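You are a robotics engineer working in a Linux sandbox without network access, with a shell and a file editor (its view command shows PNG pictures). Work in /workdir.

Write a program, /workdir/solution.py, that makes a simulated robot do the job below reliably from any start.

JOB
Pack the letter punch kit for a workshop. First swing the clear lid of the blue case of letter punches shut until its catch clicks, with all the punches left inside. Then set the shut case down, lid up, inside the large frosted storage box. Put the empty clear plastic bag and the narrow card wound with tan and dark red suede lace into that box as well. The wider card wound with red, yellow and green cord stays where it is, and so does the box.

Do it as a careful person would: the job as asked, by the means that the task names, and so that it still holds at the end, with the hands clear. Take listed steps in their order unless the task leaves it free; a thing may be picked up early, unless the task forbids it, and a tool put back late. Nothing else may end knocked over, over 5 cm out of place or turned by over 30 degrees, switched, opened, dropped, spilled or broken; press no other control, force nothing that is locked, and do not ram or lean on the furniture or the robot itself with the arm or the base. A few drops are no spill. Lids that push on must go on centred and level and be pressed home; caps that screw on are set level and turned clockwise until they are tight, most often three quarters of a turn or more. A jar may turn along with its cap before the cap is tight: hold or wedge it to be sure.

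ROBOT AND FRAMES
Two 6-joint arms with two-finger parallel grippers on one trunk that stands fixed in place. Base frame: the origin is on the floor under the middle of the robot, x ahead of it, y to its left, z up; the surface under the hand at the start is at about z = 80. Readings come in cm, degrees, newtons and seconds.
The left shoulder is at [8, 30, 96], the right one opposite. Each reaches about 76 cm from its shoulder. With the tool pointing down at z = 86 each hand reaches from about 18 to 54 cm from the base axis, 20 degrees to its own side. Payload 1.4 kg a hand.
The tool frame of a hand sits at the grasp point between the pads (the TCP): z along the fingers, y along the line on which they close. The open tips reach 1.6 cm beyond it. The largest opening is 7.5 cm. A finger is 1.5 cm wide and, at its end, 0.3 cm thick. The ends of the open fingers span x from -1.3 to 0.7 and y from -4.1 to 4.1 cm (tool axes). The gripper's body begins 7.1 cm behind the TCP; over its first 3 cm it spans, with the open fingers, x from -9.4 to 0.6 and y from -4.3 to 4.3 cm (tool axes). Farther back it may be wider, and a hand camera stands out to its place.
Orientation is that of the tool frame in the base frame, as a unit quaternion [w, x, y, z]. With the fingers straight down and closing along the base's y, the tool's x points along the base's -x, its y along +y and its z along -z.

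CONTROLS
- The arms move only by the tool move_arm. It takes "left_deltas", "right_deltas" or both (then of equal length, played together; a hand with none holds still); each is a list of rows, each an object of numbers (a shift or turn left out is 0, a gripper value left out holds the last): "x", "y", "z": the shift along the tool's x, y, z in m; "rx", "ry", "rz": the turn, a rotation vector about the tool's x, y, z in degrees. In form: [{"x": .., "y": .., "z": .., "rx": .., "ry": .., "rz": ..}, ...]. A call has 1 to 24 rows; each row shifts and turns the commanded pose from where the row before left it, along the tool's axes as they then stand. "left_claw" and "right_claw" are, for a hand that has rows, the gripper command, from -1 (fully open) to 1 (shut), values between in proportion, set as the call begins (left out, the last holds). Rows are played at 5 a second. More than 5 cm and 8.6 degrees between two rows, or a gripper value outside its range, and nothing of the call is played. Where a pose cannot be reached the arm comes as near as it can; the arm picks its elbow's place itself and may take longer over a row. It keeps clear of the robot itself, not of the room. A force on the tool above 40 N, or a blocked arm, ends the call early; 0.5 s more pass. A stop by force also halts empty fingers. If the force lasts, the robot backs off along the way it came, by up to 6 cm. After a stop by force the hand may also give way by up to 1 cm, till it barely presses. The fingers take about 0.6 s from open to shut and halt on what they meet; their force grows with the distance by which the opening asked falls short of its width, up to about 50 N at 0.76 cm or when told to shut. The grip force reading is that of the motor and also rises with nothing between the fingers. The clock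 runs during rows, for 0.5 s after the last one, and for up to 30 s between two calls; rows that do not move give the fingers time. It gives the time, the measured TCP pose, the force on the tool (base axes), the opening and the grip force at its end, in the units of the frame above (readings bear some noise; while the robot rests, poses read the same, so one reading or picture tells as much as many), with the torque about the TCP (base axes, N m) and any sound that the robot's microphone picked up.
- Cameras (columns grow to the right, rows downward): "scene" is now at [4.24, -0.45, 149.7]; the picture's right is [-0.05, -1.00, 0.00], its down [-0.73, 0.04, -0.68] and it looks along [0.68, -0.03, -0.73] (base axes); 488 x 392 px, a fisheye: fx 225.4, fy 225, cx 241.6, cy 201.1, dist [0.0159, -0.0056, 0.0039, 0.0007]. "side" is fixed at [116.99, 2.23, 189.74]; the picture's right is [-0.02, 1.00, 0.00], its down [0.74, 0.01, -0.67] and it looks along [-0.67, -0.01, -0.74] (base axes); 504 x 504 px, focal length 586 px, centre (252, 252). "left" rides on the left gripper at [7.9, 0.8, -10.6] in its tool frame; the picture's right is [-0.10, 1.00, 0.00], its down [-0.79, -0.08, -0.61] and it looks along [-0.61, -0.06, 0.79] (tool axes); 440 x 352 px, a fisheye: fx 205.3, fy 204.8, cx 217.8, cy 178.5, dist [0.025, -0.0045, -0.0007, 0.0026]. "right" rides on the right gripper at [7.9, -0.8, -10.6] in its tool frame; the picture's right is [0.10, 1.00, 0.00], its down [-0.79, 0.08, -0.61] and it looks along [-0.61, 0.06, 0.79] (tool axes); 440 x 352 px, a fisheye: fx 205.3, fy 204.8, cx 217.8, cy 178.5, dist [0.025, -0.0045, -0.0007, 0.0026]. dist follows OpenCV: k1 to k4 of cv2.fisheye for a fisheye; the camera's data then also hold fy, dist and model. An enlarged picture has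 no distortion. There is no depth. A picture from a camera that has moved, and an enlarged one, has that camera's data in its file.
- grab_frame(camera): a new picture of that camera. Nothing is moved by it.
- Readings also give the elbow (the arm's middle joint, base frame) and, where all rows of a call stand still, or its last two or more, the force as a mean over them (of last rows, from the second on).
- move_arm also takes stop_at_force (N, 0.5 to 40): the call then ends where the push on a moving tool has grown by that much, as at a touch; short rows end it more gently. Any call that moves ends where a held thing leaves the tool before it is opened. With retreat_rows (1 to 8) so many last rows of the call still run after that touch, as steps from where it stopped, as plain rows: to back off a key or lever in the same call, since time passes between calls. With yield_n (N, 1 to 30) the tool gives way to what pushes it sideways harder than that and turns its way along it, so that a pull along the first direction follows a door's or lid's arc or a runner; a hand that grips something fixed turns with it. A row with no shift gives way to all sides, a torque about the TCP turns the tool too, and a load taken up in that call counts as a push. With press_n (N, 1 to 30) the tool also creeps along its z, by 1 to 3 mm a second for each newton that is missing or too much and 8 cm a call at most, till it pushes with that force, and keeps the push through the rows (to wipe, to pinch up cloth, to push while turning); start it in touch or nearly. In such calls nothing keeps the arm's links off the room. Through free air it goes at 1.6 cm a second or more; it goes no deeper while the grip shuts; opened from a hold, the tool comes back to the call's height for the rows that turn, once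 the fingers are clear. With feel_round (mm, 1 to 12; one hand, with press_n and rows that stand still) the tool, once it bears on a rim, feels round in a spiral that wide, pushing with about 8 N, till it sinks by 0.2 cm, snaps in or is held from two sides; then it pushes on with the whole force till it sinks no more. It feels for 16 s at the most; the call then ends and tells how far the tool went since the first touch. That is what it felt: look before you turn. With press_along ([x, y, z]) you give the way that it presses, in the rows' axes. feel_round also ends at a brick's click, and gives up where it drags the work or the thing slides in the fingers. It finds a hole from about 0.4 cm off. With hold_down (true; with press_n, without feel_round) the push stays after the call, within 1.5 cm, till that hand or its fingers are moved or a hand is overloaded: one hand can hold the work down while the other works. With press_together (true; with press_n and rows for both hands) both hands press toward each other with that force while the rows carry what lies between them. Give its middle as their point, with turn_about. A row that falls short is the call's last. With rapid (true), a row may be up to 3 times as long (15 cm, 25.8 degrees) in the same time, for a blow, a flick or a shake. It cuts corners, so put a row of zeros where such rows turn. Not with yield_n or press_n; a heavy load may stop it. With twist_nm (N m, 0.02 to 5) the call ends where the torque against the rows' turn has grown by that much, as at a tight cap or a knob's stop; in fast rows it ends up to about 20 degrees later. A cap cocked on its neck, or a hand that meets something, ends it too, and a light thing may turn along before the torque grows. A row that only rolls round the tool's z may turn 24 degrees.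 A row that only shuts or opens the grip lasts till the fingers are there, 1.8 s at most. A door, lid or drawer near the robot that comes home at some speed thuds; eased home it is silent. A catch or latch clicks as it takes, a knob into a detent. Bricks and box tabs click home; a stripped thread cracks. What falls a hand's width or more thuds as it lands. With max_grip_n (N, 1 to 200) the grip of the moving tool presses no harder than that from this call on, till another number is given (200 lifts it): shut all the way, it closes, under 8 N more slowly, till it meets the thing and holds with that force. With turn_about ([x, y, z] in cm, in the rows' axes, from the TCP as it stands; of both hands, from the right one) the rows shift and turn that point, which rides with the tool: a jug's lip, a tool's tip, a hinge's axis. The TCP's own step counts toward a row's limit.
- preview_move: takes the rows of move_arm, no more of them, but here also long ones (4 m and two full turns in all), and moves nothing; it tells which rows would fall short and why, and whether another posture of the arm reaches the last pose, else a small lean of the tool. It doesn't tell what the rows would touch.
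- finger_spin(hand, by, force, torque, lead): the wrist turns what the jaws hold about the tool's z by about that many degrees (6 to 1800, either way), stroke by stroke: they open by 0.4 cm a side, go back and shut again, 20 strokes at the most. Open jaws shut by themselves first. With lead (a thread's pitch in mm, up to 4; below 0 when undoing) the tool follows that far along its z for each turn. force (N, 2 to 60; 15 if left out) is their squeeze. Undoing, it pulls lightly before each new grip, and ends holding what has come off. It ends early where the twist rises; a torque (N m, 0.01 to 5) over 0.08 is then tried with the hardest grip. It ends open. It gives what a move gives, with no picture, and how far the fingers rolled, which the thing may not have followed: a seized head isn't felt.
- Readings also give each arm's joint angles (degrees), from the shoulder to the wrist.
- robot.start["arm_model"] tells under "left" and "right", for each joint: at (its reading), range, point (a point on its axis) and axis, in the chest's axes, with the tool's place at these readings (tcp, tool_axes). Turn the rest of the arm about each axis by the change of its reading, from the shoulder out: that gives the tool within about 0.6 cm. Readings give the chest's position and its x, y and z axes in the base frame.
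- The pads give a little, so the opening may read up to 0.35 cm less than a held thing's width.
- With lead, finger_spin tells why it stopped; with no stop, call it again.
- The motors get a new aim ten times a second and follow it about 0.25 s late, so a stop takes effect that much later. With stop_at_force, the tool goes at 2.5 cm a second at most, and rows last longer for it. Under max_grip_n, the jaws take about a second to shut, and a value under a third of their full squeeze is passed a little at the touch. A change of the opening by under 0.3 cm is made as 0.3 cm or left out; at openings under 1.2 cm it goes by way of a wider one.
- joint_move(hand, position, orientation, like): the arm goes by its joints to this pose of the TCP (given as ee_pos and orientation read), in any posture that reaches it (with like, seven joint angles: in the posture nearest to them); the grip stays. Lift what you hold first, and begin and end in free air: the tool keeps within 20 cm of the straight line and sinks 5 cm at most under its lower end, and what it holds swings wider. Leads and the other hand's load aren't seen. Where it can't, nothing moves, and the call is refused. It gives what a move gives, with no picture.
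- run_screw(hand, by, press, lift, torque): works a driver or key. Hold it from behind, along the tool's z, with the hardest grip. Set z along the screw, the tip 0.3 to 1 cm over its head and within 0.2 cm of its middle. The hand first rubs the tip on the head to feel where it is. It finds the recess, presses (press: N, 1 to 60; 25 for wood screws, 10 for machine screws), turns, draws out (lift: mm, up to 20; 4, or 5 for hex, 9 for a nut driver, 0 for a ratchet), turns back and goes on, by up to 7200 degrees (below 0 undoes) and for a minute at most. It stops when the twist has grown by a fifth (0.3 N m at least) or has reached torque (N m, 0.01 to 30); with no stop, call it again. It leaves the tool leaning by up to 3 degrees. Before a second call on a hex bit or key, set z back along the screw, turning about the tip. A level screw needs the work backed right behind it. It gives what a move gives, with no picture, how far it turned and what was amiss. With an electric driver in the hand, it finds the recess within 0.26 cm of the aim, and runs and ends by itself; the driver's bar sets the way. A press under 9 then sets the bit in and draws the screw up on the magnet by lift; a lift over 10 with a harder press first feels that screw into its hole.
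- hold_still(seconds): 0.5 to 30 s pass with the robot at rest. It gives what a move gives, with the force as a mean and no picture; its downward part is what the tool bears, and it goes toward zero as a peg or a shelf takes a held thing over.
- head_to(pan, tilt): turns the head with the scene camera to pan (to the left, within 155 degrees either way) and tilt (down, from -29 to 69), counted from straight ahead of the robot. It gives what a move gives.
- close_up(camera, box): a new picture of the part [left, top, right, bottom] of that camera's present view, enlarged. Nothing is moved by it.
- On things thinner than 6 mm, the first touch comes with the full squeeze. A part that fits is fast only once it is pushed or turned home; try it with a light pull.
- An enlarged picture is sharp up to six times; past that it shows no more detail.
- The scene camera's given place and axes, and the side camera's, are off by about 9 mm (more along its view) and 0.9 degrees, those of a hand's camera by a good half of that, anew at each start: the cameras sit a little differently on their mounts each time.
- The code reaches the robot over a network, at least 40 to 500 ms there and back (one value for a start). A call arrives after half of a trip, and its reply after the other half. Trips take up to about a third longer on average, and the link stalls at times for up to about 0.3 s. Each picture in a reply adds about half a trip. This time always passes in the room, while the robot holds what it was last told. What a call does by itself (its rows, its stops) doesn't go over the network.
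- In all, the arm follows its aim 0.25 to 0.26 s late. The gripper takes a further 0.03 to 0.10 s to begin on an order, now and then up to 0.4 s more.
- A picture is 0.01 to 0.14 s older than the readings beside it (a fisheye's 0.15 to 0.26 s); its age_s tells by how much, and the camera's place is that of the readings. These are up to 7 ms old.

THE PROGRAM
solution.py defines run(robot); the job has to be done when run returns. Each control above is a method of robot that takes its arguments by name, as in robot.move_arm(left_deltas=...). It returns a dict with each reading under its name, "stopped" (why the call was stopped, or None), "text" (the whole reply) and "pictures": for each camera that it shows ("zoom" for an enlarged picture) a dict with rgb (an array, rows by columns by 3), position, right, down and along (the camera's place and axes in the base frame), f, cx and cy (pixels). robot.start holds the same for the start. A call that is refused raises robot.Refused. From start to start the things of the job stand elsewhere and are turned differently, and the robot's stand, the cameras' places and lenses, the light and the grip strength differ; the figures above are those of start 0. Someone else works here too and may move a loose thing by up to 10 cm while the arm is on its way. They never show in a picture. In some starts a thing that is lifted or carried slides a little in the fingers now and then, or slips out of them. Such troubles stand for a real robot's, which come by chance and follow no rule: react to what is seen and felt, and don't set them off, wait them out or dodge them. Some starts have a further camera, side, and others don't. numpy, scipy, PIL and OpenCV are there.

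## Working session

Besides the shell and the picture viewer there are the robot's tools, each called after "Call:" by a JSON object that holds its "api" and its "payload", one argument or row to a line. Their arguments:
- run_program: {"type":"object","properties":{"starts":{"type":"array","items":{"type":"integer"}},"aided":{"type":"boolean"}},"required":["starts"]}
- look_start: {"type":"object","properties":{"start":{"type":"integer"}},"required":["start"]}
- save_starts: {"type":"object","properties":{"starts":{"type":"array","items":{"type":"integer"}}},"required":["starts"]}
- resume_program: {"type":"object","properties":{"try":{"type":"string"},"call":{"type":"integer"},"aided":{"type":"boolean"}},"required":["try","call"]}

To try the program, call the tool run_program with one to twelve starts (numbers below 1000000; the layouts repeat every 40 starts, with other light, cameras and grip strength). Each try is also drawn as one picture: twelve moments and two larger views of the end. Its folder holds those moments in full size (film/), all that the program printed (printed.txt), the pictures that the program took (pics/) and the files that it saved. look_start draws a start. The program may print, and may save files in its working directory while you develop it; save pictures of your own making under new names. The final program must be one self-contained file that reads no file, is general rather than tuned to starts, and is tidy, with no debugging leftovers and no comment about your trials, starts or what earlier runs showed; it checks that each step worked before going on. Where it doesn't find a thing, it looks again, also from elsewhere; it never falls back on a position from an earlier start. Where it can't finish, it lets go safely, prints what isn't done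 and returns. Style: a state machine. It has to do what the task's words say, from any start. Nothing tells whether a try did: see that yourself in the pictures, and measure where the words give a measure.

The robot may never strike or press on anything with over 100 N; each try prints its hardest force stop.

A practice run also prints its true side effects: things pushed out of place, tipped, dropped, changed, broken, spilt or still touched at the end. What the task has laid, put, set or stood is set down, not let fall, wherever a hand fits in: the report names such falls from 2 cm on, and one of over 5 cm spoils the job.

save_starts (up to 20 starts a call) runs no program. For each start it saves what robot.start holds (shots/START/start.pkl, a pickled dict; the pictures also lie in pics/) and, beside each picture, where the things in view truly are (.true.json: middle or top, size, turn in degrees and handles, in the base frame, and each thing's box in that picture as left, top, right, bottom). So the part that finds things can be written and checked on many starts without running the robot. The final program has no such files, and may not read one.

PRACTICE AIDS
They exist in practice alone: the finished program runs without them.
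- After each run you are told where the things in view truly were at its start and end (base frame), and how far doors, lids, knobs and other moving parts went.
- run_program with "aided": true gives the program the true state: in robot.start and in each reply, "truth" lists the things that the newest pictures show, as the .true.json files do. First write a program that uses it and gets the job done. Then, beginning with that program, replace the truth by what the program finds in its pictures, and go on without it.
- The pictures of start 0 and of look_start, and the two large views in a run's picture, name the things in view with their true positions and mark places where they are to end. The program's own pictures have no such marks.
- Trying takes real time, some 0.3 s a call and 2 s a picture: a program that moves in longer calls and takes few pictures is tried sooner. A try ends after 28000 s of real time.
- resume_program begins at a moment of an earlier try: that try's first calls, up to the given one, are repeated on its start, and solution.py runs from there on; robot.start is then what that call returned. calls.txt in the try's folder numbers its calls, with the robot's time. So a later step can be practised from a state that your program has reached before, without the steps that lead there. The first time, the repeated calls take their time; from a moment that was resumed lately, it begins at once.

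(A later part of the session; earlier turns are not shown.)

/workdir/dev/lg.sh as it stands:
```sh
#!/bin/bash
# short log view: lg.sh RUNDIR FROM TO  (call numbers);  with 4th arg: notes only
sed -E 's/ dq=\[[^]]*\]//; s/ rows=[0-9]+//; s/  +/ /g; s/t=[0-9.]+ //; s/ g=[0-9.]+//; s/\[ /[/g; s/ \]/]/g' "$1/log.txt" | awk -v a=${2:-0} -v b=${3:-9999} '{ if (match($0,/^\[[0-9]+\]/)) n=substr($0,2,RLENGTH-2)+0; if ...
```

Call:
{"api": "run_program", "payload": {
  "starts": [45,57,7,8,9,15,16,17,18,19,20,24],
  "aided": true
}}

```text
start 45: the program ran to its end; ended at 664 s after 299 calls; force stops 0; side effects: none; picture: runs/016_start45/film.png
truly, at the start (base frame, cm): punch case lid middle [49.1, 5.0, 85.7], turned to 105.0 degrees (shut 0.0, open 105.0); letter punch case middle [42.3, 5.0, 81.4], turned -90.0 degrees; frosted storage box top [39.5, -27.2, 80.3], turned 106.0 degrees; clear cord bag middle [42.5, 24.0, 81.2]; frosted storage box middle [39.5, -27.2, 85.2], turned 106.0 degrees; suede lace card middle [38.3, 45.8, 81.2], turned -118.0 degrees; letter punch middle [40.5, 12.5, 82.6], turned -90.0 degrees; letter punch middle [42.5, 12.5, 82.6], turned -90.0 degrees; letter punch middle [44.5, 12.5, 82.6], turned -90.0 degrees; letter punch middle [40.5, 11.0, 82.6], turned -90.0 degrees; letter punch middle [42.5, 11.0, 82.6], turned -90.0 degrees; letter punch middle [44.5, 11.0, 82.6], turned -90.0 degrees; letter punch middle [40.5, 9.5, 82.6], turned -90.0 degrees; letter punch middle [42.5, 9.5, 82.6], turned -90.0 degrees; letter punch middle [44.5, 9.5, 82.6], turned -90.0 degrees; letter punch middle [40.5, 8.0, 82.6], turned -90.0 degrees
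truly, at the end (base frame, cm): punch case lid middle [41.7, -32.8, 85.1], turned to -0.0 degrees (shut 0.0, open 105.0); letter punch case middle [41.6, -32.9, 81.8], turned -74.0 degrees; frosted storage box top [39.5, -27.2, 80.3], turned 106.0 degrees; clear cord bag middle [36.8, -18.8, 80.7]; frosted storage box middle [39.5, -27.2, 85.2], turned 106.0 degrees; suede lace card middle [36.6, -17.9, 81.8], turned 12.0 degrees; letter punch middle [42.0, -40.7, 83.0], turned -74.0 degrees; letter punch middle [41.5, -39.2, 83.0], turned -74.0 degrees; letter punch middle [41.1, -37.8, 83.0], turned -74.0 degrees; letter punch middle [40.7, -36.3, 83.0], turned -74.0 degrees; letter punch middle [40.2, -34.9, 83.0], turned -74.0 degrees; letter punch middle [39.8, -33.4, 83.0], turned -74.0 degrees; letter punch middle [39.4, -32.0, 83.0], turned -74.0 degrees; letter punch middle [39.0, -30.5, 83.0], turned -74.0 degrees; letter punch middle [43.9, -40.1, 83.0], turned -74.0 degrees; letter punch middle [43.4, -38.6, 83.0], turned -74.0 degrees
truly, parts that move: punch case lid turns from 0 (shut) to 105 (open) degrees: 105 at the start, -0 to 105 on the way, -0 at the end; spray bottle trigger turns from 0 (shut) to 20 (open) degrees: -0 at the start, -0 to -0 on the way, -0 at the end
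The kit is packed.

start 57: the program ran to its end; ended at 785 s after 356 calls; force stops 0; side effects: none; picture: runs/016_start57/film.png
truly, at the start (base frame, cm): punch case lid middle [54.1, 0.0, 85.7], turned to 105.0 degrees (shut 0.0, open 105.0); letter punch case middle [47.3, 0.0, 81.4], turned -90.0 degrees; frosted storage box top [44.9, -30.1, 80.3], turned -90.0 degrees; clear cord bag middle [47.5, 19.0, 81.2]; frosted storage box middle [44.9, -30.1, 85.2], turned -90.0 degrees; suede lace card middle [39.2, 44.2, 81.2], turned 96.0 degrees; letter punch middle [45.5, 7.5, 82.6], turned -90.0 degrees; letter punch middle [45.5, -7.5, 82.6], turned -90.0 degrees; letter punch middle [47.5, 7.5, 82.6], turned -90.0 degrees; letter punch middle [47.5, -7.5, 82.6], turned -90.0 degrees; letter punch middle [49.5, 7.5, 82.6], turned -90.0 degrees; letter punch middle [49.5, -7.5, 82.6], turned -90.0 degrees; letter punch middle [45.5, 6.0, 82.6], turned -90.0 degrees; letter punch middle [45.5, -6.0, 82.6], turned -90.0 degrees; letter punch middle [47.5, 6.0, 82.6], turned -90.0 degrees; letter punch middle [47.5, -6.0, 82.6], turned -90.0 degrees
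truly, at the end (base frame, cm): punch case lid middle [46.0, -36.5, 85.1], turned to -0.0 degrees (shut 0.0, open 105.0); letter punch case middle [45.9, -36.6, 81.8], turned -90.0 degrees; frosted storage box top [44.9, -30.1, 80.3], turned -90.0 degrees; clear cord bag middle [44.1, -22.1, 80.8]; frosted storage box middle [44.9, -30.1, 85.2], turned -90.0 degrees; suede lace card middle [45.2, -21.4, 81.0], turned 7.0 degrees; letter punch middle [44.1, -44.2, 83.0], turned -90.0 degrees; letter punch middle [44.1, -42.7, 83.0], turned -90.0 degrees
truly, parts that move: punch case lid turns from 0 (shut) to 105 (open) degrees: 105 at the start, -0 to 105 on the way, -0 at the end; coil winder crank turns from 0 (shut) to 360 (open) degrees: 0 at the start, 0 to 0 on the way, 0 at the end; copper wire reel turns from 0 (shut) to 360 (open) degrees: 0 at the start, 0 to 0 on the way, 0 at the end; spray bottle trigger turns from 0 (shut) to 20 (open) degrees: -0 at the start, -0 to -0 on the way, -0 at the end
The kit is packed.

start 7: the program ran to its end; ended at 914 s after 384 calls; force stops 0; side effects: none; picture: runs/016_start7/film.png
truly, at the start (base frame, cm): punch case lid middle [49.1, 5.0, 85.7], turned to 105.0 degrees (shut 0.0, open 105.0); letter punch case middle [42.3, 5.0, 81.4], turned -90.0 degrees; frosted storage box top [37.7, -22.8, 80.3], turned -86.0 degrees; clear cord bag middle [42.5, 24.0, 81.2]; frosted storage box middle [37.7, -22.8, 85.2], turned -86.0 degrees; suede lace card middle [47.9, 49.5, 81.2], turned -175.0 degrees; letter punch middle [40.5, 12.5, 82.6], turned -90.0 degrees; letter punch middle [42.5, 12.5, 82.6], turned -90.0 degrees; letter punch middle [44.5, 12.5, 82.6], turned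 -90.0 degrees; letter punch middle [40.5, 11.0, 82.6], turned -90.0 degrees; letter punch middle [42.5, 11.0, 82.6], turned -90.0 degrees; letter punch middle [44.5, 11.0, 82.6], turned -90.0 degrees; letter punch middle [40.5, 9.5, 82.6], turned -90.0 degrees; letter punch middle [42.5, 9.5, 82.6], turned -90.0 degrees; letter punch middle [44.5, 9.5, 82.6], turned -90.0 degrees; letter punch middle [40.5, 8.0, 82.6], turned -90.0 degrees
truly, at the end (base frame, cm): punch case lid middle [37.4, -16.3, 85.1], turned to -0.0 degrees (shut 0.0, open 105.0); letter punch case middle [37.6, -16.3, 81.8], turned 95.0 degrees; frosted storage box top [37.7, -22.8, 80.3], turned -86.0 degrees; clear cord bag middle [41.1, -31.1, 80.8]; frosted storage box middle [37.7, -22.8, 85.2], turned -86.0 degrees; suede lace card middle [38.1, -31.3, 81.8], turned -178.0 degrees
truly, parts that move: punch case lid turns from 0 (shut) to 105 (open) degrees: 105 at the start, -0 to 105 on the way, -0 at the end; coil winder crank turns from 0 (shut) to 360 (open) degrees: 0 at the start, 0 to 0 on the way, 0 at the end; copper wire reel turns from 0 (shut) to 360 (open) degrees: 0 at the start, 0 to 0 on the way, 0 at the end; spray bottle trigger turns from 0 (shut) to 20 (open) degrees: -0 at the start, -0 to -0 on the way, -0 at the end; ultrasonic cleaner start key slides from 0 (shut) to 2 (open) mm: -0 at the start, -0 to -0 on the way, -0 at the end
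The kit is packed.

start 8: the program ran to its end; ended at 429 s after 219 calls; force stops 0; side effects: none; picture: runs/016_start8/film.png
truly, at the start (base frame, cm): punch case lid middle [44.1, 0.0, 85.7], turned to 105.0 degrees (shut 0.0, open 105.0); letter punch case middle [37.3, 0.0, 81.4], turned -90.0 degrees; frosted storage box top [37.5, -28.4, 80.3], turned 103.0 degrees; clear cord bag middle [37.5, 19.0, 81.2]; frosted storage box middle [37.5, -28.4, 85.2], turned 103.0 degrees; suede lace card middle [31.4, 43.2, 81.2], turned -143.0 degrees; letter punch middle [39.5, 7.5, 82.6], turned -90.0 degrees; letter punch middle [37.5, 7.5, 82.6], turned -90.0 degrees; letter punch middle [35.5, 7.5, 82.6], turned -90.0 degrees; letter punch middle [39.5, -7.5, 82.6], turned -90.0 degrees; letter punch middle [37.5, -7.5, 82.6], turned -90.0 degrees; letter punch middle [35.5, -7.5, 82.6], turned -90.0 degrees; copper ring middle [57.2, 44.5, 80.7], turned -90.0 degrees; letter punch middle [39.5, 6.0, 82.6], turned -90.0 degrees; letter punch middle [37.5, 6.0, 82.6], turned -90.0 degrees; letter punch middle [35.5, 6.0, 82.6], turned -90.0 degrees
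truly, at the end (base frame, cm): punch case lid middle [36.8, -21.5, 85.1], turned to -0.0 degrees (shut 0.0, open 105.0); letter punch case middle [37.0, -21.4, 81.8], turned 103.0 degrees; frosted storage box top [37.5, -28.4, 80.3], turned 103.0 degrees; clear cord bag middle [41.0, -37.2, 80.8]; frosted storage box middle [37.5, -28.4, 85.2], turned 103.0 degrees; suede lace card middle [38.6, -37.0, 81.7], turned -170.0 degrees; letter punch middle [36.6, -29.3, 83.0], turned 103.0 degrees; letter punch middle [36.2, -27.8, 83.0], turned 104.0 degrees; letter punch middle [35.8, -26.3, 83.0], turned 103.0 degrees; letter punch middle [35.5, -24.9, 83.0], turned 103.0 degrees; letter punch middle [35.2, -23.4, 83.0], turned 103.0 degrees
truly, parts that move: punch case lid turns from 0 (shut) to 105 (open) degrees: 105 at the start, -0 to 105 on the way, -0 at the end; spray bottle trigger turns from 0 (shut) to 20 (open) degrees: -0 at the start, -0 to -0 on the way, -0 at the end; ultrasonic cleaner start key slides from 0 (shut) to 2 (open) mm: -0 at the start, -0 to -0 on the way, -0 at the end; coil winder crank turns from 0 (shut) to 360 (open) degrees: 0 at the start, 0 to 0 on the way, 0 at the end; copper wire reel turns from 0 (shut) to 360 (open) degrees: 0 at the start, 0 to 0 on the way, 0 at the end
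The kit is packed.

start 9: the program ran to its end; ended at 611 s after 288 calls; force stops 0; side effects: none; picture: runs/016_start9/film.png
truly, at the start (base frame, cm): punch case lid middle [44.1, 5.0, 85.7], turned to 105.0 degrees (shut 0.0, open 105.0); letter punch case middle [37.3, 5.0, 81.4], turned -90.0 degrees; frosted storage box top [36.4, -28.3, 80.3], turned -84.0 degrees; clear cord bag middle [37.5, 24.0, 81.2]; frosted storage box middle [36.4, -28.3, 85.2], turned -84.0 degrees; suede lace card middle [31.6, 43.2, 81.2], turned 54.0 degrees; letter punch middle [39.5, 12.5, 82.6], turned -90.0 degrees; letter punch middle [37.5, 12.5, 82.6], turned -90.0 degrees; letter punch middle [35.5, 12.5, 82.6], turned -90.0 degrees; letter punch middle [39.5, 11.0, 82.6], turned -90.0 degrees; letter punch middle [37.5, 11.0, 82.6], turned -90.0 degrees; letter punch middle [35.5, 11.0, 82.6], turned -90.0 degrees; letter punch middle [39.5, 9.5, 82.6], turned -90.0 degrees; letter punch middle [37.5, 9.5, 82.6], turned -90.0 degrees; letter punch middle [35.5, 9.5, 82.6], turned -90.0 degrees; letter punch middle [39.5, 8.0, 82.6], turned -90.0 degrees
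truly, at the end (base frame, cm): punch case lid middle [34.9, -21.7, 85.1], turned to -0.0 degrees (shut 0.0, open 105.0); letter punch case middle [34.7, -21.7, 81.8], turned -93.0 degrees; frosted storage box top [36.7, -28.3, 80.3], turned -83.0 degrees; clear cord bag middle [29.1, 0.9, 81.2]; frosted storage box middle [36.7, -28.3, 85.2], turned -83.0 degrees; suede lace card middle [37.5, -35.8, 81.6], turned -176.0 degrees; letter punch middle [32.6, -29.2, 83.0], turned -93.0 degrees; letter punch middle [32.6, -27.7, 83.0], turned -93.0 degrees; letter punch middle [34.5, -29.3, 83.0], turned -94.0 degrees; letter punch middle [32.7, -26.2, 83.0], turned -93.0 degrees; letter punch middle [34.6, -27.7, 83.0], turned -95.0 degrees; letter punch middle [36.5, -29.4, 83.0], turned -93.0 degrees; letter punch middle [32.8, -24.7, 83.0], turned -93.0 degrees; letter punch middle [34.7, -26.3, 83.0], turned -93.0 degrees; letter punch middle [36.6, -27.9, 83.0], turned -94.0 degrees; letter punch middle [36.7, -26.4, 83.0], turned -93.0 degrees
truly, parts that move: punch case lid turns from 0 (shut) to 105 (open) degrees: 105 at the start, -0 to 105 on the way, -0 at the end; coil winder crank turns from 0 (shut) to 360 (open) degrees: 0 at the start, 0 to 0 on the way, 0 at the end; copper wire reel turns from 0 (shut) to 360 (open) degrees: 0 at the start, 0 to 0 on the way, 0 at the end; punch guide turns from 0 (shut) to 100 (open) degrees: -0 at the start, -0 to -0 on the way, -0 at the end; ultrasonic cleaner start key slides from 0 (shut) to 2 (open) mm: -0 at the start, -0 to -0 on the way, -0 at the end
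The bag dropped into the box and could not be set down anew.
The kit is packed.

start 15: the program ran to its end; ended at 459 s after 234 calls; force stops 0; side effects: none; picture: runs/016_start15/film.png
truly, at the start (base frame, cm): punch case lid middle [44.1, 0.0, 85.7], turned to 105.0 degrees (shut 0.0, open 105.0); letter punch case middle [37.3, 0.0, 81.4], turned -90.0 degrees; frosted storage box top [37.5, -30.0, 80.3], turned -90.0 degrees; clear cord bag middle [37.5, 19.0, 81.2]; frosted storage box middle [37.5, -30.0, 85.2], turned -90.0 degrees; suede lace card middle [37.6, 36.9, 81.2], turned -47.0 degrees; letter punch middle [39.5, 7.5, 82.6], turned -90.0 degrees; letter punch middle [37.5, 7.5, 82.6], turned -90.0 degrees; letter punch middle [39.5, -7.5, 82.6], turned -90.0 degrees; letter punch middle [37.5, -7.5, 82.6], turned -90.0 degrees; letter punch middle [35.5, 7.5, 82.6], turned -90.0 degrees; letter punch middle [35.5, -7.5, 82.6], turned -90.0 degrees; copper ring middle [57.2, 44.5, 80.7], turned -90.0 degrees; letter punch middle [39.5, 6.0, 82.6], turned -90.0 degrees; letter punch middle [37.5, 6.0, 82.6], turned -90.0 degrees; letter punch middle [39.5, -6.0, 82.6], turned -90.0 degrees
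truly, at the end (base frame, cm): punch case lid middle [38.0, -23.3, 85.1], turned to -0.0 degrees (shut 0.0, open 105.0); letter punch case middle [38.2, -23.2, 81.8], turned 90.0 degrees; frosted storage box top [37.5, -30.0, 80.3], turned -90.0 degrees; clear cord bag middle [37.6, -39.1, 80.7]; frosted storage box middle [37.5, -30.0, 85.2], turned -90.0 degrees; suede lace card middle [37.7, -39.3, 81.8], turned 178.0 degrees; letter punch middle [35.9, -30.7, 83.0], turned 90.0 degrees; letter punch middle [36.0, -29.2, 83.0], turned 90.0 degrees; letter punch middle [38.0, -30.8, 83.0], turned 90.0 degrees; letter punch middle [35.9, -27.7, 83.0], turned 90.0 degrees
truly, parts that move: punch case lid turns from 0 (shut) to 105 (open) degrees: 105 at the start, -0 to 105 on the way, -0 at the end
The kit is packed.

start 16: the program ran to its end; ended at 552 s after 303 calls; force stops 0; side effects: none; picture: runs/016_start16/film.png
truly, at the start (base frame, cm): punch case lid middle [49.1, 5.0, 85.7], turned to 105.0 degrees (shut 0.0, open 105.0); letter punch case middle [42.3, 5.0, 81.4], turned -90.0 degrees; frosted storage box top [38.0, -22.7, 80.3], turned 92.0 degrees; clear cord bag middle [42.5, 24.0, 81.2]; frosted storage box middle [38.0, -22.7, 85.2], turned 92.0 degrees; suede lace card middle [50.4, 46.6, 81.2], turned -74.0 degrees; letter punch middle [40.5, 12.5, 82.6], turned -90.0 degrees; letter punch middle [42.5, 12.5, 82.6], turned -90.0 degrees; letter punch middle [44.5, 12.5, 82.6], turned -90.0 degrees; letter punch middle [40.5, 11.0, 82.6], turned -90.0 degrees; letter punch middle [42.5, 11.0, 82.6], turned -90.0 degrees; letter punch middle [44.5, 11.0, 82.6], turned -90.0 degrees; letter punch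 middle [40.5, 9.5, 82.6], turned -90.0 degrees; letter punch middle [42.5, 9.5, 82.6], turned -90.0 degrees; letter punch middle [44.5, 9.5, 82.6], turned -90.0 degrees; letter punch middle [40.5, 8.0, 82.6], turned -90.0 degrees
truly, at the end (base frame, cm): punch case lid middle [36.1, -17.0, 85.1], turned to -0.0 degrees (shut 0.0, open 105.0); letter punch case middle [36.3, -17.0, 81.8], turned 92.0 degrees; frosted storage box top [38.0, -22.7, 80.3], turned 91.0 degrees; clear cord bag middle [39.3, -31.8, 80.9]; frosted storage box middle [38.0, -22.7, 85.2], turned 91.0 degrees; suede lace card middle [39.3, -31.0, 81.8], turned -179.0 degrees; letter punch middle [34.3, -24.6, 83.0], turned 91.0 degrees; letter punch middle [34.2, -23.1, 83.0], turned 91.0 degrees
truly, parts that move: punch case lid turns from 0 (shut) to 105 (open) degrees: 105 at the start, -0 to 105 on the way, -0 at the end; coil winder crank turns from 0 (shut) to 360 (open) degrees: 0 at the start, 0 to 0 on the way, 0 at the end; copper wire reel turns from 0 (shut) to 360 (open) degrees: 0 at the start, 0 to 0 on the way, 0 at the end; spray bottle trigger turns from 0 (shut) to 20 (open) degrees: -0 at the start, -0 to -0 on the way, -0 at the end; ultrasonic cleaner lid turns from 0 (shut) to 98 (open) degrees: -0 at the start, -0 to -0 on the way, -0 at the end
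The kit is packed.

start 17: the program ran to its end; ended at 535 s after 274 calls; force stops 0; side effects: none; picture: runs/016_start17/film.png
truly, at the start (base frame, cm): punch case lid middle [54.1, 0.0, 85.7], turned to 105.0 degrees (shut 0.0, open 105.0); letter punch case middle [47.3, 0.0, 81.4], turned -90.0 degrees; frosted storage box top [44.9, -30.1, 80.3], turned -90.0 degrees; clear cord bag middle [47.5, 19.0, 81.2]; frosted storage box middle [44.9, -30.1, 85.2], turned -90.0 degrees; suede lace card middle [39.2, 44.2, 81.2], turned 96.0 degrees; letter punch middle [45.5, -7.5, 82.6], turned -90.0 degrees; letter punch middle [45.5, 7.5, 82.6], turned -90.0 degrees; letter punch middle [47.5, -7.5, 82.6], turned -90.0 degrees; letter punch middle [47.5, 7.5, 82.6], turned -90.0 degrees; letter punch middle [49.5, -7.5, 82.6], turned -90.0 degrees; letter punch middle [49.5, 7.5, 82.6], turned -90.0 degrees; letter punch middle [45.5, -6.0, 82.6], turned -90.0 degrees; letter punch middle [45.5, 6.0, 82.6], turned -90.0 degrees; letter punch middle [47.5, -6.0, 82.6], turned -90.0 degrees; letter punch middle [47.5, 6.0, 82.6], turned -90.0 degrees
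truly, at the end (base frame, cm): punch case lid middle [53.9, 0.1, 85.8], turned to 103.3 degrees (shut 0.0, open 105.0); letter punch case middle [47.2, 0.0, 81.4], turned -89.0 degrees; frosted storage box top [44.9, -30.1, 80.3], turned -90.0 degrees; clear cord bag middle [47.5, 19.0, 81.2]; frosted storage box middle [44.9, -30.1, 85.2], turned -90.0 degrees; suede lace card middle [39.2, 44.2, 81.2], turned 96.0 degrees
truly, parts that move: punch case lid turns from 0 (shut) to 105 (open) degrees: 105 at the start, 102.8 to 105 on the way, 103.3 at the end
Not done: the lid is not latched; the case was not seen in the box; the bag was not seen in the box; the card was not seen in the box

start 18: the program ran to its end; ended at 449 s after 211 calls; force stops 0; side effects: none; picture: runs/016_start18/film.png
truly, at the start (base frame, cm): punch case lid middle [44.1, 0.0, 85.7], turned to 105.0 degrees (shut 0.0, open 105.0); letter punch case middle [37.3, 0.0, 81.4], turned -90.0 degrees; frosted storage box top [39.9, -30.1, 80.3], turned -90.0 degrees; clear cord bag middle [37.5, 19.0, 81.2]; frosted storage box middle [39.9, -30.1, 85.2], turned -90.0 degrees; suede lace card middle [46.3, 36.8, 81.2], turned 76.0 degrees; letter punch middle [39.5, -7.5, 82.6], turned -90.0 degrees; letter punch middle [39.5, 7.5, 82.6], turned -90.0 degrees; letter punch middle [37.5, -7.5, 82.6], turned -90.0 degrees; letter punch middle [37.5, 7.5, 82.6], turned -90.0 degrees; letter punch middle [35.5, -7.5, 82.6], turned -90.0 degrees; letter punch middle [35.5, 7.5, 82.6], turned -90.0 degrees; copper ring middle [57.2, 44.5, 80.7], turned -90.0 degrees; letter punch middle [39.5, -6.0, 82.6], turned -90.0 degrees; letter punch middle [39.5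, 6.0, 82.6], turned -90.0 degrees; letter punch middle [37.5, -6.0, 82.6], turned -90.0 degrees
truly, at the end (base frame, cm): punch case lid middle [40.4, -23.4, 85.1], turned to -0.0 degrees (shut 0.0, open 105.0); letter punch case middle [40.5, -23.4, 81.8], turned 90.0 degrees; frosted storage box top [39.9, -30.1, 80.3], turned -90.0 degrees; clear cord bag middle [40.3, -39.0, 80.9]; frosted storage box middle [39.9, -30.1, 85.2], turned -90.0 degrees; suede lace card middle [40.4, -39.3, 81.8], turned 177.0 degrees
truly, parts that move: punch case lid turns from 0 (shut) to 105 (open) degrees: 105 at the start, -0 to 105 on the way, -0 at the end; spray bottle trigger turns from 0 (shut) to 20 (open) degrees: -0 at the start, -0 to -0 on the way, -0 at the end; coil winder crank turns from 0 (shut) to 360 (open) degrees: 0 at the start, 0 to 0 on the way, 0 at the end; copper wire reel turns from 0 (shut) to 360 (open) degrees: 0 at the start, 0 to 0 on the way, 0 at the end
The kit is packed.

start 19: the program ran to its end; ended at 1241 s after 558 calls; force stops 0; side effects: none; picture: runs/016_start19/film.png
truly, at the start (base frame, cm): punch case lid middle [49.1, 5.0, 85.7], turned to 105.0 degrees (shut 0.0, open 105.0); letter punch case middle [42.3, 5.0, 81.4], turned -90.0 degrees; frosted storage box top [39.5, -32.8, 80.3], turned -106.0 degrees; clear cord bag middle [42.5, 24.0, 81.2]; frosted storage box middle [39.5, -32.8, 85.2], turned -106.0 degrees; suede lace card middle [40.9, 52.4, 81.2], turned -171.0 degrees; letter punch middle [40.5, 12.5, 82.6], turned -90.0 degrees; letter punch middle [42.5, 12.5, 82.6], turned -90.0 degrees; letter punch middle [44.5, 12.5, 82.6], turned -90.0 degrees; letter punch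 middle [40.5, 11.0, 82.6], turned -90.0 degrees; letter punch middle [42.5, 11.0, 82.6], turned -90.0 degrees; letter punch middle [44.5, 11.0, 82.6], turned -90.0 degrees; letter punch middle [40.5, 9.5, 82.6], turned -90.0 degrees; letter punch middle [42.5, 9.5, 82.6], turned -90.0 degrees; letter punch middle [44.5, 9.5, 82.6], turned -90.0 degrees; letter punch middle [40.5, 8.0, 82.6], turned -90.0 degrees
truly, at the end (base frame, cm): punch case lid middle [40.7, -29.0, 85.1], turned to -0.0 degrees (shut 0.0, open 105.0); letter punch case middle [40.5, -29.0, 81.8], turned -106.0 degrees; frosted storage box top [39.5, -32.8, 80.3], turned -106.0 degrees; clear cord bag middle [36.2, -43.3, 82.1]; frosted storage box middle [39.5, -32.8, 85.2], turned -106.0 degrees; suede lace card middle [40.8, -29.8, 87.2], turned -19.0 degrees; letter punch middle [36.7, -35.7, 83.0], turned -106.0 degrees; letter punch middle [37.2, -34.3, 83.0], turned -106.0 degrees; letter punch middle [38.7, -36.3, 83.0], turned -106.0 degrees; letter punch middle [37.6, -32.8, 83.0], turned -106.0 degrees; letter punch middle [39.1, -34.8, 83.0], turned -106.0 degrees; letter punch middle [40.7, -36.8, 83.0], turned -106.0 degrees; letter punch middle [38.0, -31.4, 83.0], turned -106.0 degrees; letter punch middle [38.4, -29.9, 83.0], turned -106.0 degrees; letter punch middle [38.8, -28.5, 83.0], turned -106.0 degrees
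truly, parts that move: punch case lid turns from 0 (shut) to 105 (open) degrees: 105 at the start, -0 to 105 on the way, -0 at the end; coil winder crank turns from 0 (shut) to 360 (open) degrees: 0 at the start, 0 to 0 on the way, 0 at the end; copper wire reel turns from 0 (shut) to 360 (open) degrees: 0 at the start, 0 to 0 on the way, 0 at the end; spray bottle trigger turns from 0 (shut) to 20 (open) degrees: -0 at the start, -0 to -0 on the way, -0 at the end; ultrasonic cleaner start key slides from 0 (shut) to 2 (open) mm: -0 at the start, -0 to -0 on the way, -0 at the end
Not done: the case was not seen in the box

start 20: the program ran to its end; ended at 518 s after 262 calls; force stops 0; side effects: none; picture: runs/016_start20/film.png
truly, at the start (base frame, cm): punch case lid middle [54.1, -10.0, 85.7], turned to 105.0 degrees (shut 0.0, open 105.0); letter punch case middle [47.3, -10.0, 81.4], turned -90.0 degrees; frosted storage box top [45.4, -47.5, 80.3], turned 74.0 degrees; clear cord bag middle [47.5, 9.0, 81.2]; frosted storage box middle [45.4, -47.5, 85.2], turned 74.0 degrees; suede lace card middle [40.9, 33.6, 81.2], turned -180.0 degrees; letter punch middle [45.5, -17.5, 82.6], turned -90.0 degrees; letter punch middle [45.5, -16.0, 82.6], turned -90.0 degrees; letter punch middle [47.5, -17.5, 82.6], turned -90.0 degrees; letter punch middle [45.5, -14.5, 82.6], turned -90.0 degrees; letter punch middle [47.5, -16.0, 82.6], turned -90.0 degrees; letter punch middle [45.5, -13.0, 82.6], turned -90.0 degrees; letter punch middle [49.5, -17.5, 82.6], turned -90.0 degrees; letter punch middle [47.5, -14.5, 82.6], turned -90.0 degrees; letter punch middle [49.5, -16.0, 82.6], turned -90.0 degrees; letter punch middle [45.5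, -11.5, 82.6], turned -90.0 degrees
truly, at the end (base frame, cm): punch case lid middle [47.1, -42.6, 85.1], turned to -0.0 degrees (shut 0.0, open 105.0); letter punch case middle [47.0, -42.6, 81.8], turned -107.0 degrees; frosted storage box top [45.4, -47.5, 80.3], turned 74.0 degrees; clear cord bag middle [41.2, -55.7, 80.9]; frosted storage box middle [45.4, -47.5, 85.2], turned 74.0 degrees; suede lace card middle [43.1, -57.5, 81.8], turned -17.0 degrees; letter punch middle [43.0, -49.2, 83.0], turned -107.0 degrees; letter punch middle [43.5, -47.8, 83.0], turned -107.0 degrees; letter punch middle [43.9, -46.4, 83.0], turned -107.0 degrees; letter punch middle [45.0, -49.8, 83.0], turned -107.0 degrees; letter punch middle [44.4, -44.9, 83.0], turned -107.0 degrees
truly, parts that move: punch case lid turns from 0 (shut) to 105 (open) degrees: 105 at the start, -0 to 105 on the way, -0 at the end; coil winder crank turns from 0 (shut) to 360 (open) degrees: 0 at the start, 0 to 0 on the way, 0 at the end; copper wire reel turns from 0 (shut) to 360 (open) degrees: 0 at the start, 0 to 0 on the way, 0 at the end; spray bottle trigger turns from 0 (shut) to 20 (open) degrees: -0 at the start, -0 to -0 on the way, -0 at the end; ultrasonic cleaner start key slides from 0 (shut) to 2 (open) mm: -0 at the start, -0 to -0 on the way, -0 at the end
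The kit is packed.

start 24: the program ran to its end; ended at 533 s after 299 calls; force stops 0; side effects: none; picture: runs/016_start24/film.png
truly, at the start (base frame, cm): punch case lid middle [49.1, 5.0, 85.7], turned to 105.0 degrees (shut 0.0, open 105.0); letter punch case middle [42.3, 5.0, 81.4], turned -90.0 degrees; frosted storage box top [39.0, -28.8, 80.3], turned 71.0 degrees; clear cord bag middle [42.5, 24.0, 81.2]; frosted storage box middle [39.0, -28.8, 85.2], turned 71.0 degrees; suede lace card middle [45.8, 43.9, 81.2], turned -146.0 degrees; letter punch middle [40.5, 12.5, 82.6], turned -90.0 degrees; letter punch middle [42.5, 12.5, 82.6], turned -90.0 degrees; letter punch middle [44.5, 12.5, 82.6], turned -90.0 degrees; letter punch middle [40.5, 11.0, 82.6], turned -90.0 degrees; letter punch middle [42.5, 11.0, 82.6], turned -90.0 degrees; letter punch middle [44.5, 11.0, 82.6], turned -90.0 degrees; letter punch middle [40.5, 9.5, 82.6], turned -90.0 degrees; letter punch middle [42.5, 9.5, 82.6], turned -90.0 degrees; letter punch middle [44.5, 9.5, 82.6], turned -90.0 degrees; letter punch middle [40.5, 8.0, 82.6], turned -90.0 degrees
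truly, at the end (base frame, cm): punch case lid middle [41.6, -22.9, 85.1], turned to -0.0 degrees (shut 0.0, open 105.0); letter punch case middle [41.5, -22.9, 81.8], turned -108.0 degrees; frosted storage box top [39.0, -28.8, 80.3], turned 71.0 degrees; clear cord bag middle [37.2, -37.3, 80.8]; frosted storage box middle [39.0, -28.8, 85.2], turned 71.0 degrees; suede lace card middle [36.8, -37.3, 81.8], turned 157.0 degrees; letter punch middle [37.4, -29.5, 83.0], turned -108.0 degrees; letter punch middle [39.3, -30.1, 83.0], turned -108.0 degrees; letter punch middle [37.9, -28.1, 83.0], turned -108.0 degrees
truly, parts that move: punch case lid turns from 0 (shut) to 105 (open) degrees: 105 at the start, -0 to 105 on the way, -0 at the end; coil winder crank turns from 0 (shut) to 360 (open) degrees: 0 at the start, 0 to 0 on the way, 0 at the end; copper wire reel turns from 0 (shut) to 360 (open) degrees: 0 at the start, 0 to 0 on the way, 0 at the end; ultrasonic cleaner start key slides from 0 (shut) to 2 (open) mm: -0 at the start, -0 to -0 on the way, -0 at the end; spray bottle trigger turns from 0 (shut) to 20 (open) degrees: -0 at the start, -0 to -0 on the way, -0 at the end
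The kit is packed.
```

```bash
cd /workdir; W=190 dev/lg.sh runs/016_start17 9 62 | grep -vE "^ > (box|case|bag|card|film) [0-9]"
```

```text
[9] right p=[3.95, -53.82, 99.01] lag=[0.04 0.09 0.01] [0. -0. 0.4] w=7.51 
== SURVEY
== DECIDE
== SHUT_LID
[18] left p=[3.95, 53.92, 99.0] lag=[-0.02 0.06 0.09] [0.1 0.1 0.2] w=7.51 
[19] left p=[29.56, 25.45, 98.95] lag=[0.15 0.37 -0.03] [-0.2 0.4 0.7] w=7.51 
[20] left p=[47.59, 3.52, 96.45] lag=[0.07 0.74 0.45] [-0.2 0.3 1.1] w=7.51 
 > hand wide 0.74 <47.40 0.30 80.00 y-3.3>
 > hand case 0.70 <47.42 0.26 80.00 y-3.1>
[24] left p=[47.72, 3.34, 96.45] lag=[0.2 0.56 0.45] [-0.2 0.1 0.8] w=0.0 
[25] left p=[58.87, 3.33, 92.54] lag=[0.1 0.27 0.63] [-0.5 -0.3 0.1] w=0.0 
[26] left p=[58.93, 3.23, 91.84] lag=[0.21 0.31 1.03] [-0.8 -0.6 0.1] w=0.0 
[27] left p=[58.94, 3.17, 90.57] lag=[0.3 0.33 0.86] [-0.6 -0.5 0.2] w=0.0 
[28] left p=[58.84, 3.11, 89.57] lag=[0.28 0.33 0.96] [-0.7 -0.6 0.1] w=0.0 
[29] left p=[58.82, 3.08, 88.41] lag=[0.29 0.32 0.9] [-0.5 -0.4 0.] w=0.0 
[30] left p=[59.06, 2.93, 87.78] lag=[0.56 0.18 1.37] [-0.9 -1.1 0.] w=0.0 
[31] left p=[59.45, 2.73, 87.63] lag=[1.09 -0.08 2.32] [-1.8 -2.8 0.1] w=0.0 
== SURVEY
[32] left p=[58.67, 3.36, 94.75] lag=[0.31 0.55 -1.25] [0.5 0.8 0.3] w=0.0 
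[33] left p=[29.52, 24.05, 99.06] lag=[0.33 -0.06 0.06] [0.3 -0. -0.1] w=0.0 
[34] left p=[3.84, 53.66, 99.18] lag=[-0.07 -0.25 0.18] [0.3 0.2 0.2] w=0.0 
[35] pic scene TRUTH LID [[54.0, 0.0, 85.8], 103.6]
== DECIDE
== SHUT_LID
[39] left p=[3.85, 53.7, 99.07] lag=[0.01 0.04 -0.11] [-0.3 -0. 0.1] w=7.48 
[40] left p=[29.58, 25.65, 99.15] lag=[0.17 0.47 0.12] [-0.5 -0.1 0.3] w=7.48 
[41] left p=[47.43, 3.61, 96.55] lag=[-0.06 0.84 0.55] [-0.6 0. 1.] w=7.48 
 > hand wide 0.74 <47.36 0.34 80.00 y-3.2>
 > hand case 0.70 <47.37 0.27 80.00 y-3.0>
[45] left p=[47.55, 3.43, 96.58] lag=[0.06 0.66 0.58] [-0.6 -0. 0.8] w=0.0 
[46] left p=[58.83, 3.32, 93.2] lag=[0.12 0.22 1.29] [-0.8 -0.7 0.1] w=0.0 
[47] left p=[58.73, 3.3, 91.95] lag=[0.08 0.31 1.14] [-0.6 -0.4 0.] w=0.0 
[48] left p=[58.78, 3.16, 91.02] lag=[0.14 0.28 1.31] [-0.7 -0.6 -0.1] w=0.0 
[49] left p=[58.79, 3.14, 89.74] lag=[0.18 0.29 1.13] [-0.7 -0.6 -0.1] w=0.0 
[50] left p=[58.78, 3.1, 88.68] lag=[0.21 0.27 1.17] [-0.7 -0.6 -0.1] w=0.0 
[51] left p=[58.97, 3.07, 87.87] lag=[0.44 0.24 1.46] [-0.9 -1.1 0.1] w=0.0 
[52] left p=[59.27, 2.85, 87.73] lag=[0.86 0.01 2.42] [-1.5 -2.6 0.3] w=0.0 
[53] left p=[59.67, 2.8, 87.53] lag=[1.54 -0.17 3.32] [-2.4 -4.5 0.5] w=0.0 
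== SURVEY
[54] left p=[58.34, 3.63, 95.19] lag=[0.21 0.66 -0.81] [0.6 0.7 0.3] w=0.0 
[55] left p=[29.37, 24.49, 99.18] lag=[0.18 0.39 0.18] [0.1 0.2 0.] w=0.0 
[56] left p=[3.96, 54.04, 98.97] lag=[0.05 0.13 -0.03] [-0.4 -0.1 -0.1] w=0.0 
[57] pic scene TRUTH LID [[54.0, 0.0, 85.8], 103.5]
== DECIDE
== SHUT_LID
[61] left p=[3.95, 54.07, 98.99] lag=[-0.01 0.03 0.02] [0.1 0.1 -0.] w=7.51 
[62] left p=[29.65, 25.44, 98.92] lag=[0.2 0.32 -0.07] [-0.2 -0. 0.4] w=7.51 
```

```bash
cd /workdir; W=200 dev/lg.sh runs/016_start9 75 190 n | grep -vE "^ > (box|case|card) [0-9]" | grep -v "^$" | head -90
```

```text
 > hand label 0.86 <37.62 7.03 80.85 y0.8 t[3.3 -1.8]>
 > align 2.70 0.25 [-0.2 -0.03 -1.73] [0.11 0.94 0.3]
 > hand label 0.82 <37.49 6.94 80.78 y0.8 t[3.2 -1.4]>
 > align 1.60 0.16 [-0.14 -0.15 -0.92] [-0.1 1.63 0.08]
 > hand label 0.81 <37.40 6.93 80.83 y0.9 t[3.3 -1.1]>
 > align 0.80 0.03 [-0.03 -0.08 -0.01] [-0.01 1.8 0.12]
== GRASP
 > grasped [-0.18 -0.3 2.53]
== LIFT
[93] TRUTH LID [[36.9, 4.4, 99.1], 0.1] CASE [[36.5, 4.5, 95.9], -90.0, 4]
 > held 0.49 <-0.16 0.86 -0.12 y0.4 t[4.6 3.]>
== CARRY
[95] TRUTH LID [[36.1, -23.5, 100.5], 0.1] CASE [[35.6, -23.6, 97.2], -84.0, 4]
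 > box moved 0.71 0.71 <33.37 -27.75 79.77 y5.4>
 > held 0.74 <0.03 -0.95 0.02 y0.1 t[0.1 -0.5]>
== SET_DOWN
[101] TRUTH LID [[35.9, -24.5, 87.4], 0.1] CASE [[35.5, -24.6, 84.1], -84.0, 3]
 > held 0.65 <-0.00 -0.00 -0.00 y0.0 t[0. 0.]>
 > set down [0.08 0. 0.22]
== RELEASE
== SURVEY
[114] TRUTH LID [[35.7, -22.5, 85.1], -0.0] CASE [[35.5, -22.6, 81.8], -84.0, 0]
 > bag 0.85 <34.61 22.94 80.00 y0.0>
 > plan bag 0.45 1.22
== APPROACH bag left src [34.6 22.9 80.] 0 tgt [31. 0. 80.] 90 table tilt 15
 > hand bag 0.74 <37.71 23.18 80.00 y0.0>
== ALIGN
 > align 5.00 -0.10 [-0.1 0.02 -0.58] [-0.05 0.66 0.08]
== GRASP
 > grasped [-0.1 -0.1 1.9]
== LIFT
== CARRY
== SET_DOWN
 > set down [0.02 -0.04 0.06]
== RELEASE
== SURVEY
[147] TRUTH BAG [[33.6, 1.6, 81.4], 85.0]
 > bag 0.76 <31.34 3.09 80.00 y0.0>
 > film 0.01 <25.89 -30.54 80.30 y0.0>
 > plan bag 1.91 1.91
== SIGHT_BOX
 > hand box 0.70 <36.47 -28.50 80.09 y7.0>
== APPROACH bag right src [31.3 3.1 80.] 0 tgt [34.1 -36.8 80.3] 5 box tilt 5
 > hand bag 0.64 <34.19 4.85 80.00 y0.0>
== ALIGN
 > align 5.00 0.49 [-0.49 0.12 -0.5] [0.3 1.12 0.45]
== GRASP
 > grasped [0.26 0.12 2.11]
== LIFT
== RECOVER
== SURVEY
[177] TRUTH BAG [[29.1, 0.9, 81.2], 84.8]
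 > bag 0.63 <27.21 2.02 80.00 y0.0>
 > film 0.01 <37.57 -20.92 80.30 y0.0>
== SEARCH
 > bag 0.63 <27.30 1.06 80.00 y0.0>
 > film 0.10 <34.58 -32.24 80.30 y0.0>
 > plan bag 0.70 0.70
== SIGHT_BOX
 > hand box 0.84 <36.81 -27.42 80.47 y6.8>
== APPROACH bag right src [34.6 -32.2 80.3] 15 tgt [34. -35.8 80.3] 5 box tilt 25
== ALIGN
 > align 5.00 -0.11 [-0.04 0.02 -0.64] [-0.28 0.45 0.48]
== GRASP
```

```bash
cd /workdir; for d in runs/01[56]_*; do echo -n "$(basename $d): "; grep -E "^   > (bag|film) " $d/log.txt | awk '{ if ($2=="bag") printf " | %s(%d,%d)", $3, substr($4,2), $5; else printf " f%s",$3}'; echo; done | cut -c1-260
```

```text
015_start14:  | 0.78(42,29) | 0.74(41,29) | 0.76(42,29) | 0.79(41,29) | 0.61(60,-64) f0.18 | 0.61(60,-64) f0.19 | 0.61(60,-64) f0.33
015_start3:  | 0.80(44,4) | 0.79(43,4) | 0.86(43,4) | 0.55(65,43) f0.14 | 0.57(65,30) f0.13 | 0.57(65,30) f0.17
015_start45:  | 0.76(43,27) | 0.76(43,26) | 0.84(43,27) | 0.86(43,26) | 0.77(40,6) f0.01 | 0.59(65,52) f0.22
015_start47:  | 0.81(42,23) | 0.76(42,23) | 0.83(42,23) | 0.86(42,23) | 0.77(35,7) f0.01 | 0.60(35,-57) f0.14 | 0.63(35,-57) f0.14 | 0.62(35,-57) f0.21
015_start48:  | 0.82(36,19) | 0.78(36,19) | 0.85(36,19) | 0.57(57,45) f0.17 | 0.57(57,45) f0.17 | 0.57(57,45) f0.17 | 0.57(57,45) f0.17 | 0.56(57,45) f0.25
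015_start49:  | 0.82(37,23) | 0.75(37,23) | 0.83(37,23) | 0.88(33,0) f0.00 | 0.62(59,63) f0.14 | 0.62(59,62) f0.13 | 0.62(59,62) f0.29
015_start52:  | 0.80(42,17) | 0.77(42,17) | 0.83(42,17) | 0.90(41,0) f0.01 | 0.90(41,0) f0.02 | 0.59(64,44) f0.16 | 0.59(63,43) f0.16 | 0.59(64,43) f0.16 | 0.60(63,43) f0.30
015_start55:  | 0.78(39,19) | 0.75(38,19) | 0.82(38,19) | 0.77(34,2) f0.00 | 0.62(60,46) f0.17 | 0.62(61,60) f0.18 | 0.62(60,46) f0.19
015_start57:  | 0.81(46,17) | 0.75(46,17) | 0.75(46,17) | 0.75(46,17) | 0.75(46,17) | 0.76(46,17) | 0.75(46,17) | 0.73(46,17) | 0.76(46,17)
015_start58:  | 0.84(35,19) | 0.80(35,19) | 0.85(35,19) | 0.58(57,59) f0.17 | 0.58(57,59) f0.17 | 0.58(57,59) f0.21
015_start63:  | 0.80(41,29) | 0.75(41,29) | 0.81(41,29) | 0.85(41,29) | 0.85(38,15) f0.01 | 0.80(39,11) f0.01 | 0.57(62,55) f0.16 | 0.57(62,55) f0.16 | 0.57(62,55) f0.23
015_start78:  | 0.78(45,17) | 0.76(45,17) | 0.75(45,17) | 0.85(45,17) | 0.87(44,-2) f0.01 | 0.51(65,42) f0.17 | 0.50(65,42) f0.17 | 0.51(65,42) f0.17 | 0.50(65,42) f0.18 | 0.50(65,42) f0.25
016_start15:  | 0.82(38,17) | 0.78(38,17) | 0.85(38,17) | 0.55(60,42) f0.15 | 0.54(60,42) f0.15 | 0.55(60,42) f0.18
016_start16:  | 0.80(43,23) | 0.78(43,23) | 0.78(43,23) | 0.84(43,23) | 0.82(40,4) f0.00 | 0.57(63,-71) f0.16 | 0.59(64,-71) f0.16 | 0.57(63,-71) f0.31
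016_start17:  | 0.81(48,17) | 0.81(48,17) | 0.81(48,17) | 0.81(48,17) | 0.81(48,17) | 0.81(48,17) | 0.81(48,17) | 0.81(48,17) | 0.81(48,17) | 0.82(48,17) | 0.81(48,17) | 0.81(48,17) | 0.82(48,17)
016_start18:  | 0.84(37,17) | 0.79(37,17) | 0.85(36,17) | 0.58(58,57) f0.19 | 0.59(58,43) f0.19 | 0.59(58,57) f0.21
016_start19:  | 0.82(45,25) | 0.78(45,25) | 0.78(45,25) | 0.86(44,25) | 0.83(40,-1) f0.00 | 0.60(44,52) f0.13 | 0.58(68,53) f0.13 | 0.58(68,53) f0.13 | 0.59(68,53) f0.13 | 0.58(68,53) f0.13 | 0.58(68,53) f0.13 | 0.58(68,53) f0.13 | 0.58(68,53) f0.13 | 0.58(68,
016_start20:  | 0.80(46,7) | 0.77(46,7) | 0.84(46,7) | 0.58(67,32) f0.07 | 0.58(67,32) f0.07 | 0.58(67,32) f0.07 | 0.58(67,32) f0.15
016_start24:  | 0.81(44,23) | 0.79(44,22) | 0.86(44,23) | 0.75(40,2) f0.00 | 0.59(66,49) f0.12 | 0.59(66,49) f0.12 | 0.59(66,49) f0.19
016_start45:  | 0.76(43,27) | 0.75(43,26) | 0.83(43,27) | 0.86(43,26) | 0.75(39,4) f0.01 | 0.59(65,52) f0.25 | 0.59(65,52) f0.26 | 0.59(65,52) f0.28
016_start57:  | 0.80(46,17) | 0.75(46,17) | 0.79(46,17) | 0.83(46,17) | 0.85(43,2) f0.01 | 0.58(67,42) f0.16 | 0.58(67,42) f0.16 | 0.59(67,42) f0.16 | 0.59(67,42) f0.31
016_start7:  | 0.81(43,23) | 0.78(43,23) | 0.84(43,23) | 0.85(43,23) | 0.82(39,5) f0.01 | 0.52(65,63) f0.16 | 0.54(65,49) f0.16 | 0.55(65,49) f0.16 | 0.54(65,49) f0.16 | 0.54(65,49) f0.16 | 0.55(65,49) f0.28
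016_start8:  | 0.82(37,18) | 0.77(37,17) | 0.84(37,18) | 0.61(33,-61) f0.13 | 0.60(33,-61) f0.13 | 0.60(33,-61) f0.19
016_start9:  | 0.82(34,22) | 0.75(34,22) | 0.85(34,22) | 0.76(31,3) f0.01 | 0.63(27,2) f0.01 | 0.63(27,1) f0.10 | 0.61(27,1) f0.13 | 0.54(55,60) f0.13 | 0.61(27,2) f0.15
```

```bash
cd /workdir; W=170 dev/lg.sh runs/016_start19 35 330 n | grep -vE "^ > (box|bag|card|film|align|hand label|hand wide) [0-9]" | grep -vE "^== (ALIGN|GRASP|CARRY|RELEASE)" | head -120
```

```text
[35] left p=[41.07, 8.39, 87.16] lag=[0.25 0.31 0.81] [-0.6 -0.3 -0.] F=[-0.7, 1.3, 2.1] w=0.0 ['heard: click']
== SURVEY
[39] TRUTH LID [[42.5, 5.0, 84.7], -0.0]
 > case 0.35 <42.32 4.49 80.00 y24.8> 0.88 <44.79 6.14 80.00 y-1.5> 0.97
 > plan case 1.43 1.43
== SIGHT_BOX
 > hand box 0.81 <39.64 -33.25 80.11 y-14.4>
== APPROACH case right src [44.8 6.1 80.] -1 tgt [42.8 -26.3 80.3] -18 box tilt 35
 > hand case 0.89 <42.86 6.41 80.00 y1.1>
[68] TRUTH LID [[42.5, 5.1, 84.7], -0.0]
[83] TRUTH CASE [[42.3, 5.1, 81.4], -90.0, 0]
[125] TRUTH LID [[42.5, 5.2, 84.7], -0.0]
== RECOVER
== SURVEY
[142] TRUTH CASE [[42.3, 5.2, 81.4], -90.0, 0]
 > case 0.35 <42.29 4.77 80.00 y24.5> 0.88 <44.82 6.31 80.00 y-1.9> 0.95
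 > plan case 1.43 1.43
== SIGHT_BOX
 > hand box 0.81 <39.57 -33.21 80.17 y-14.2>
== APPROACH case right src [44.8 6.3 80.] -2 tgt [42.8 -26.3 80.3] -18 box tilt 35
 > hand case 0.89 <42.87 6.60 80.00 y0.7>
[172] TRUTH LID [[42.5, 5.3, 84.7], -0.0] CASE [[42.3, 5.3, 81.4], -90.0, 0]
[177] TRUTH LID [[42.4, 6.3, 84.7], -0.0] CASE [[42.2, 6.3, 81.4], -92.0, 0]
 > grasped [-0.26 0.08 2.62]
== LIFT
[197] TRUTH LID [[42.0, 5.4, 99.8], 0.1] CASE [[41.8, 5.2, 96.5], -93.0, 2]
 > held 0.43 <-0.07 1.59 -0.25 y-2.1 t[0. 3.8]>
[199] TRUTH LID [[41.1, -27.9, 102.9], 0.1] CASE [[40.7, -28.0, 99.6], -107.0, 4]
 > box moved 0.84 0.84 <39.60 -31.41 82.05 y-17.5>
 > held 0.44 <-0.19 1.29 -0.31 y-2.3 t[-0.9 5.]>
== SET_DOWN
[205] TRUTH LID [[40.4, -29.4, 88.1], 0.1] CASE [[40.2, -29.4, 84.8], -107.0, 1]
 > held 0.53 <-0.14 1.56 -0.33 y-2.2 t[-0.8 4.6]>
 > set down [0.03 0.06 -0.89]
== SURVEY
[221] TRUTH LID [[40.7, -29.0, 85.1], -0.0] CASE [[40.5, -29.0, 81.8], -106.0, 0]
 > case 0.37 <37.80 -23.00 80.30 y-17.4> 0.79 <42.19 -29.03 80.30 y-16.9> 0.90
 > plan bag -0.33 1.07
== APPROACH bag left src [44.9 25.2 80.] 0 tgt [40. -3. 80.] 90 table tilt 15
 > hand bag 0.74 <42.46 23.29 80.00 y0.0>
 > grasped [-0.09 -0.06 1.86]
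== LIFT
== SET_DOWN
 > set down [0. -0.04 0.07]
== SURVEY
[254] TRUTH BAG [[37.7, -3.1, 81.3], 85.0]
 > case 0.37 <37.80 -23.01 80.30 y-17.3> 0.79 <42.19 -29.03 80.30 y-17.0> 0.91
 > plan bag 1.63 1.63
== SIGHT_BOX
 > hand box 0.79 <39.83 -32.52 79.99 y-14.7>
== APPROACH bag right src [40.2 -1.1 80.] 30 tgt [37.7 -42.1 80.3] 162 box tilt 30
 > hand bag 0.66 <38.67 -1.55 80.00 y0.0>
 > grasped [0.33 0.11 2.08]
== LIFT
[283] TRUTH BAG [[36.7, -43.8, 98.7], 101.3]
 > box moved 0.75 0.75 <39.56 -31.38 82.13 y-17.7>
== SET_DOWN
 > set down [0.04 0.01 0.08]
== SURVEY
[294] TRUTH BAG [[36.2, -43.3, 82.1], 86.3]
 > case 0.37 <37.80 -23.00 80.30 y-17.4> 0.79 <42.20 -29.03 80.30 y-16.9> 0.89
 > plan card -0.33 -0.00
== APPROACH card left src [43.3 55.6 80.] -167 tgt [37. 0. 80.] 0 table tilt 15
 > hand card 0.76 <41.09 52.07 80.00 y-171.1>
 > hand card 0.75 <40.97 51.99 80.00 y-171.5>
 > hand card 0.73 <41.03 51.90 80.00 y-171.5>
 > grasped [0.12 -1. 1.71]
== LIFT
== SET_DOWN
 > set down [0. -0.03 0.27]
== SURVEY
```

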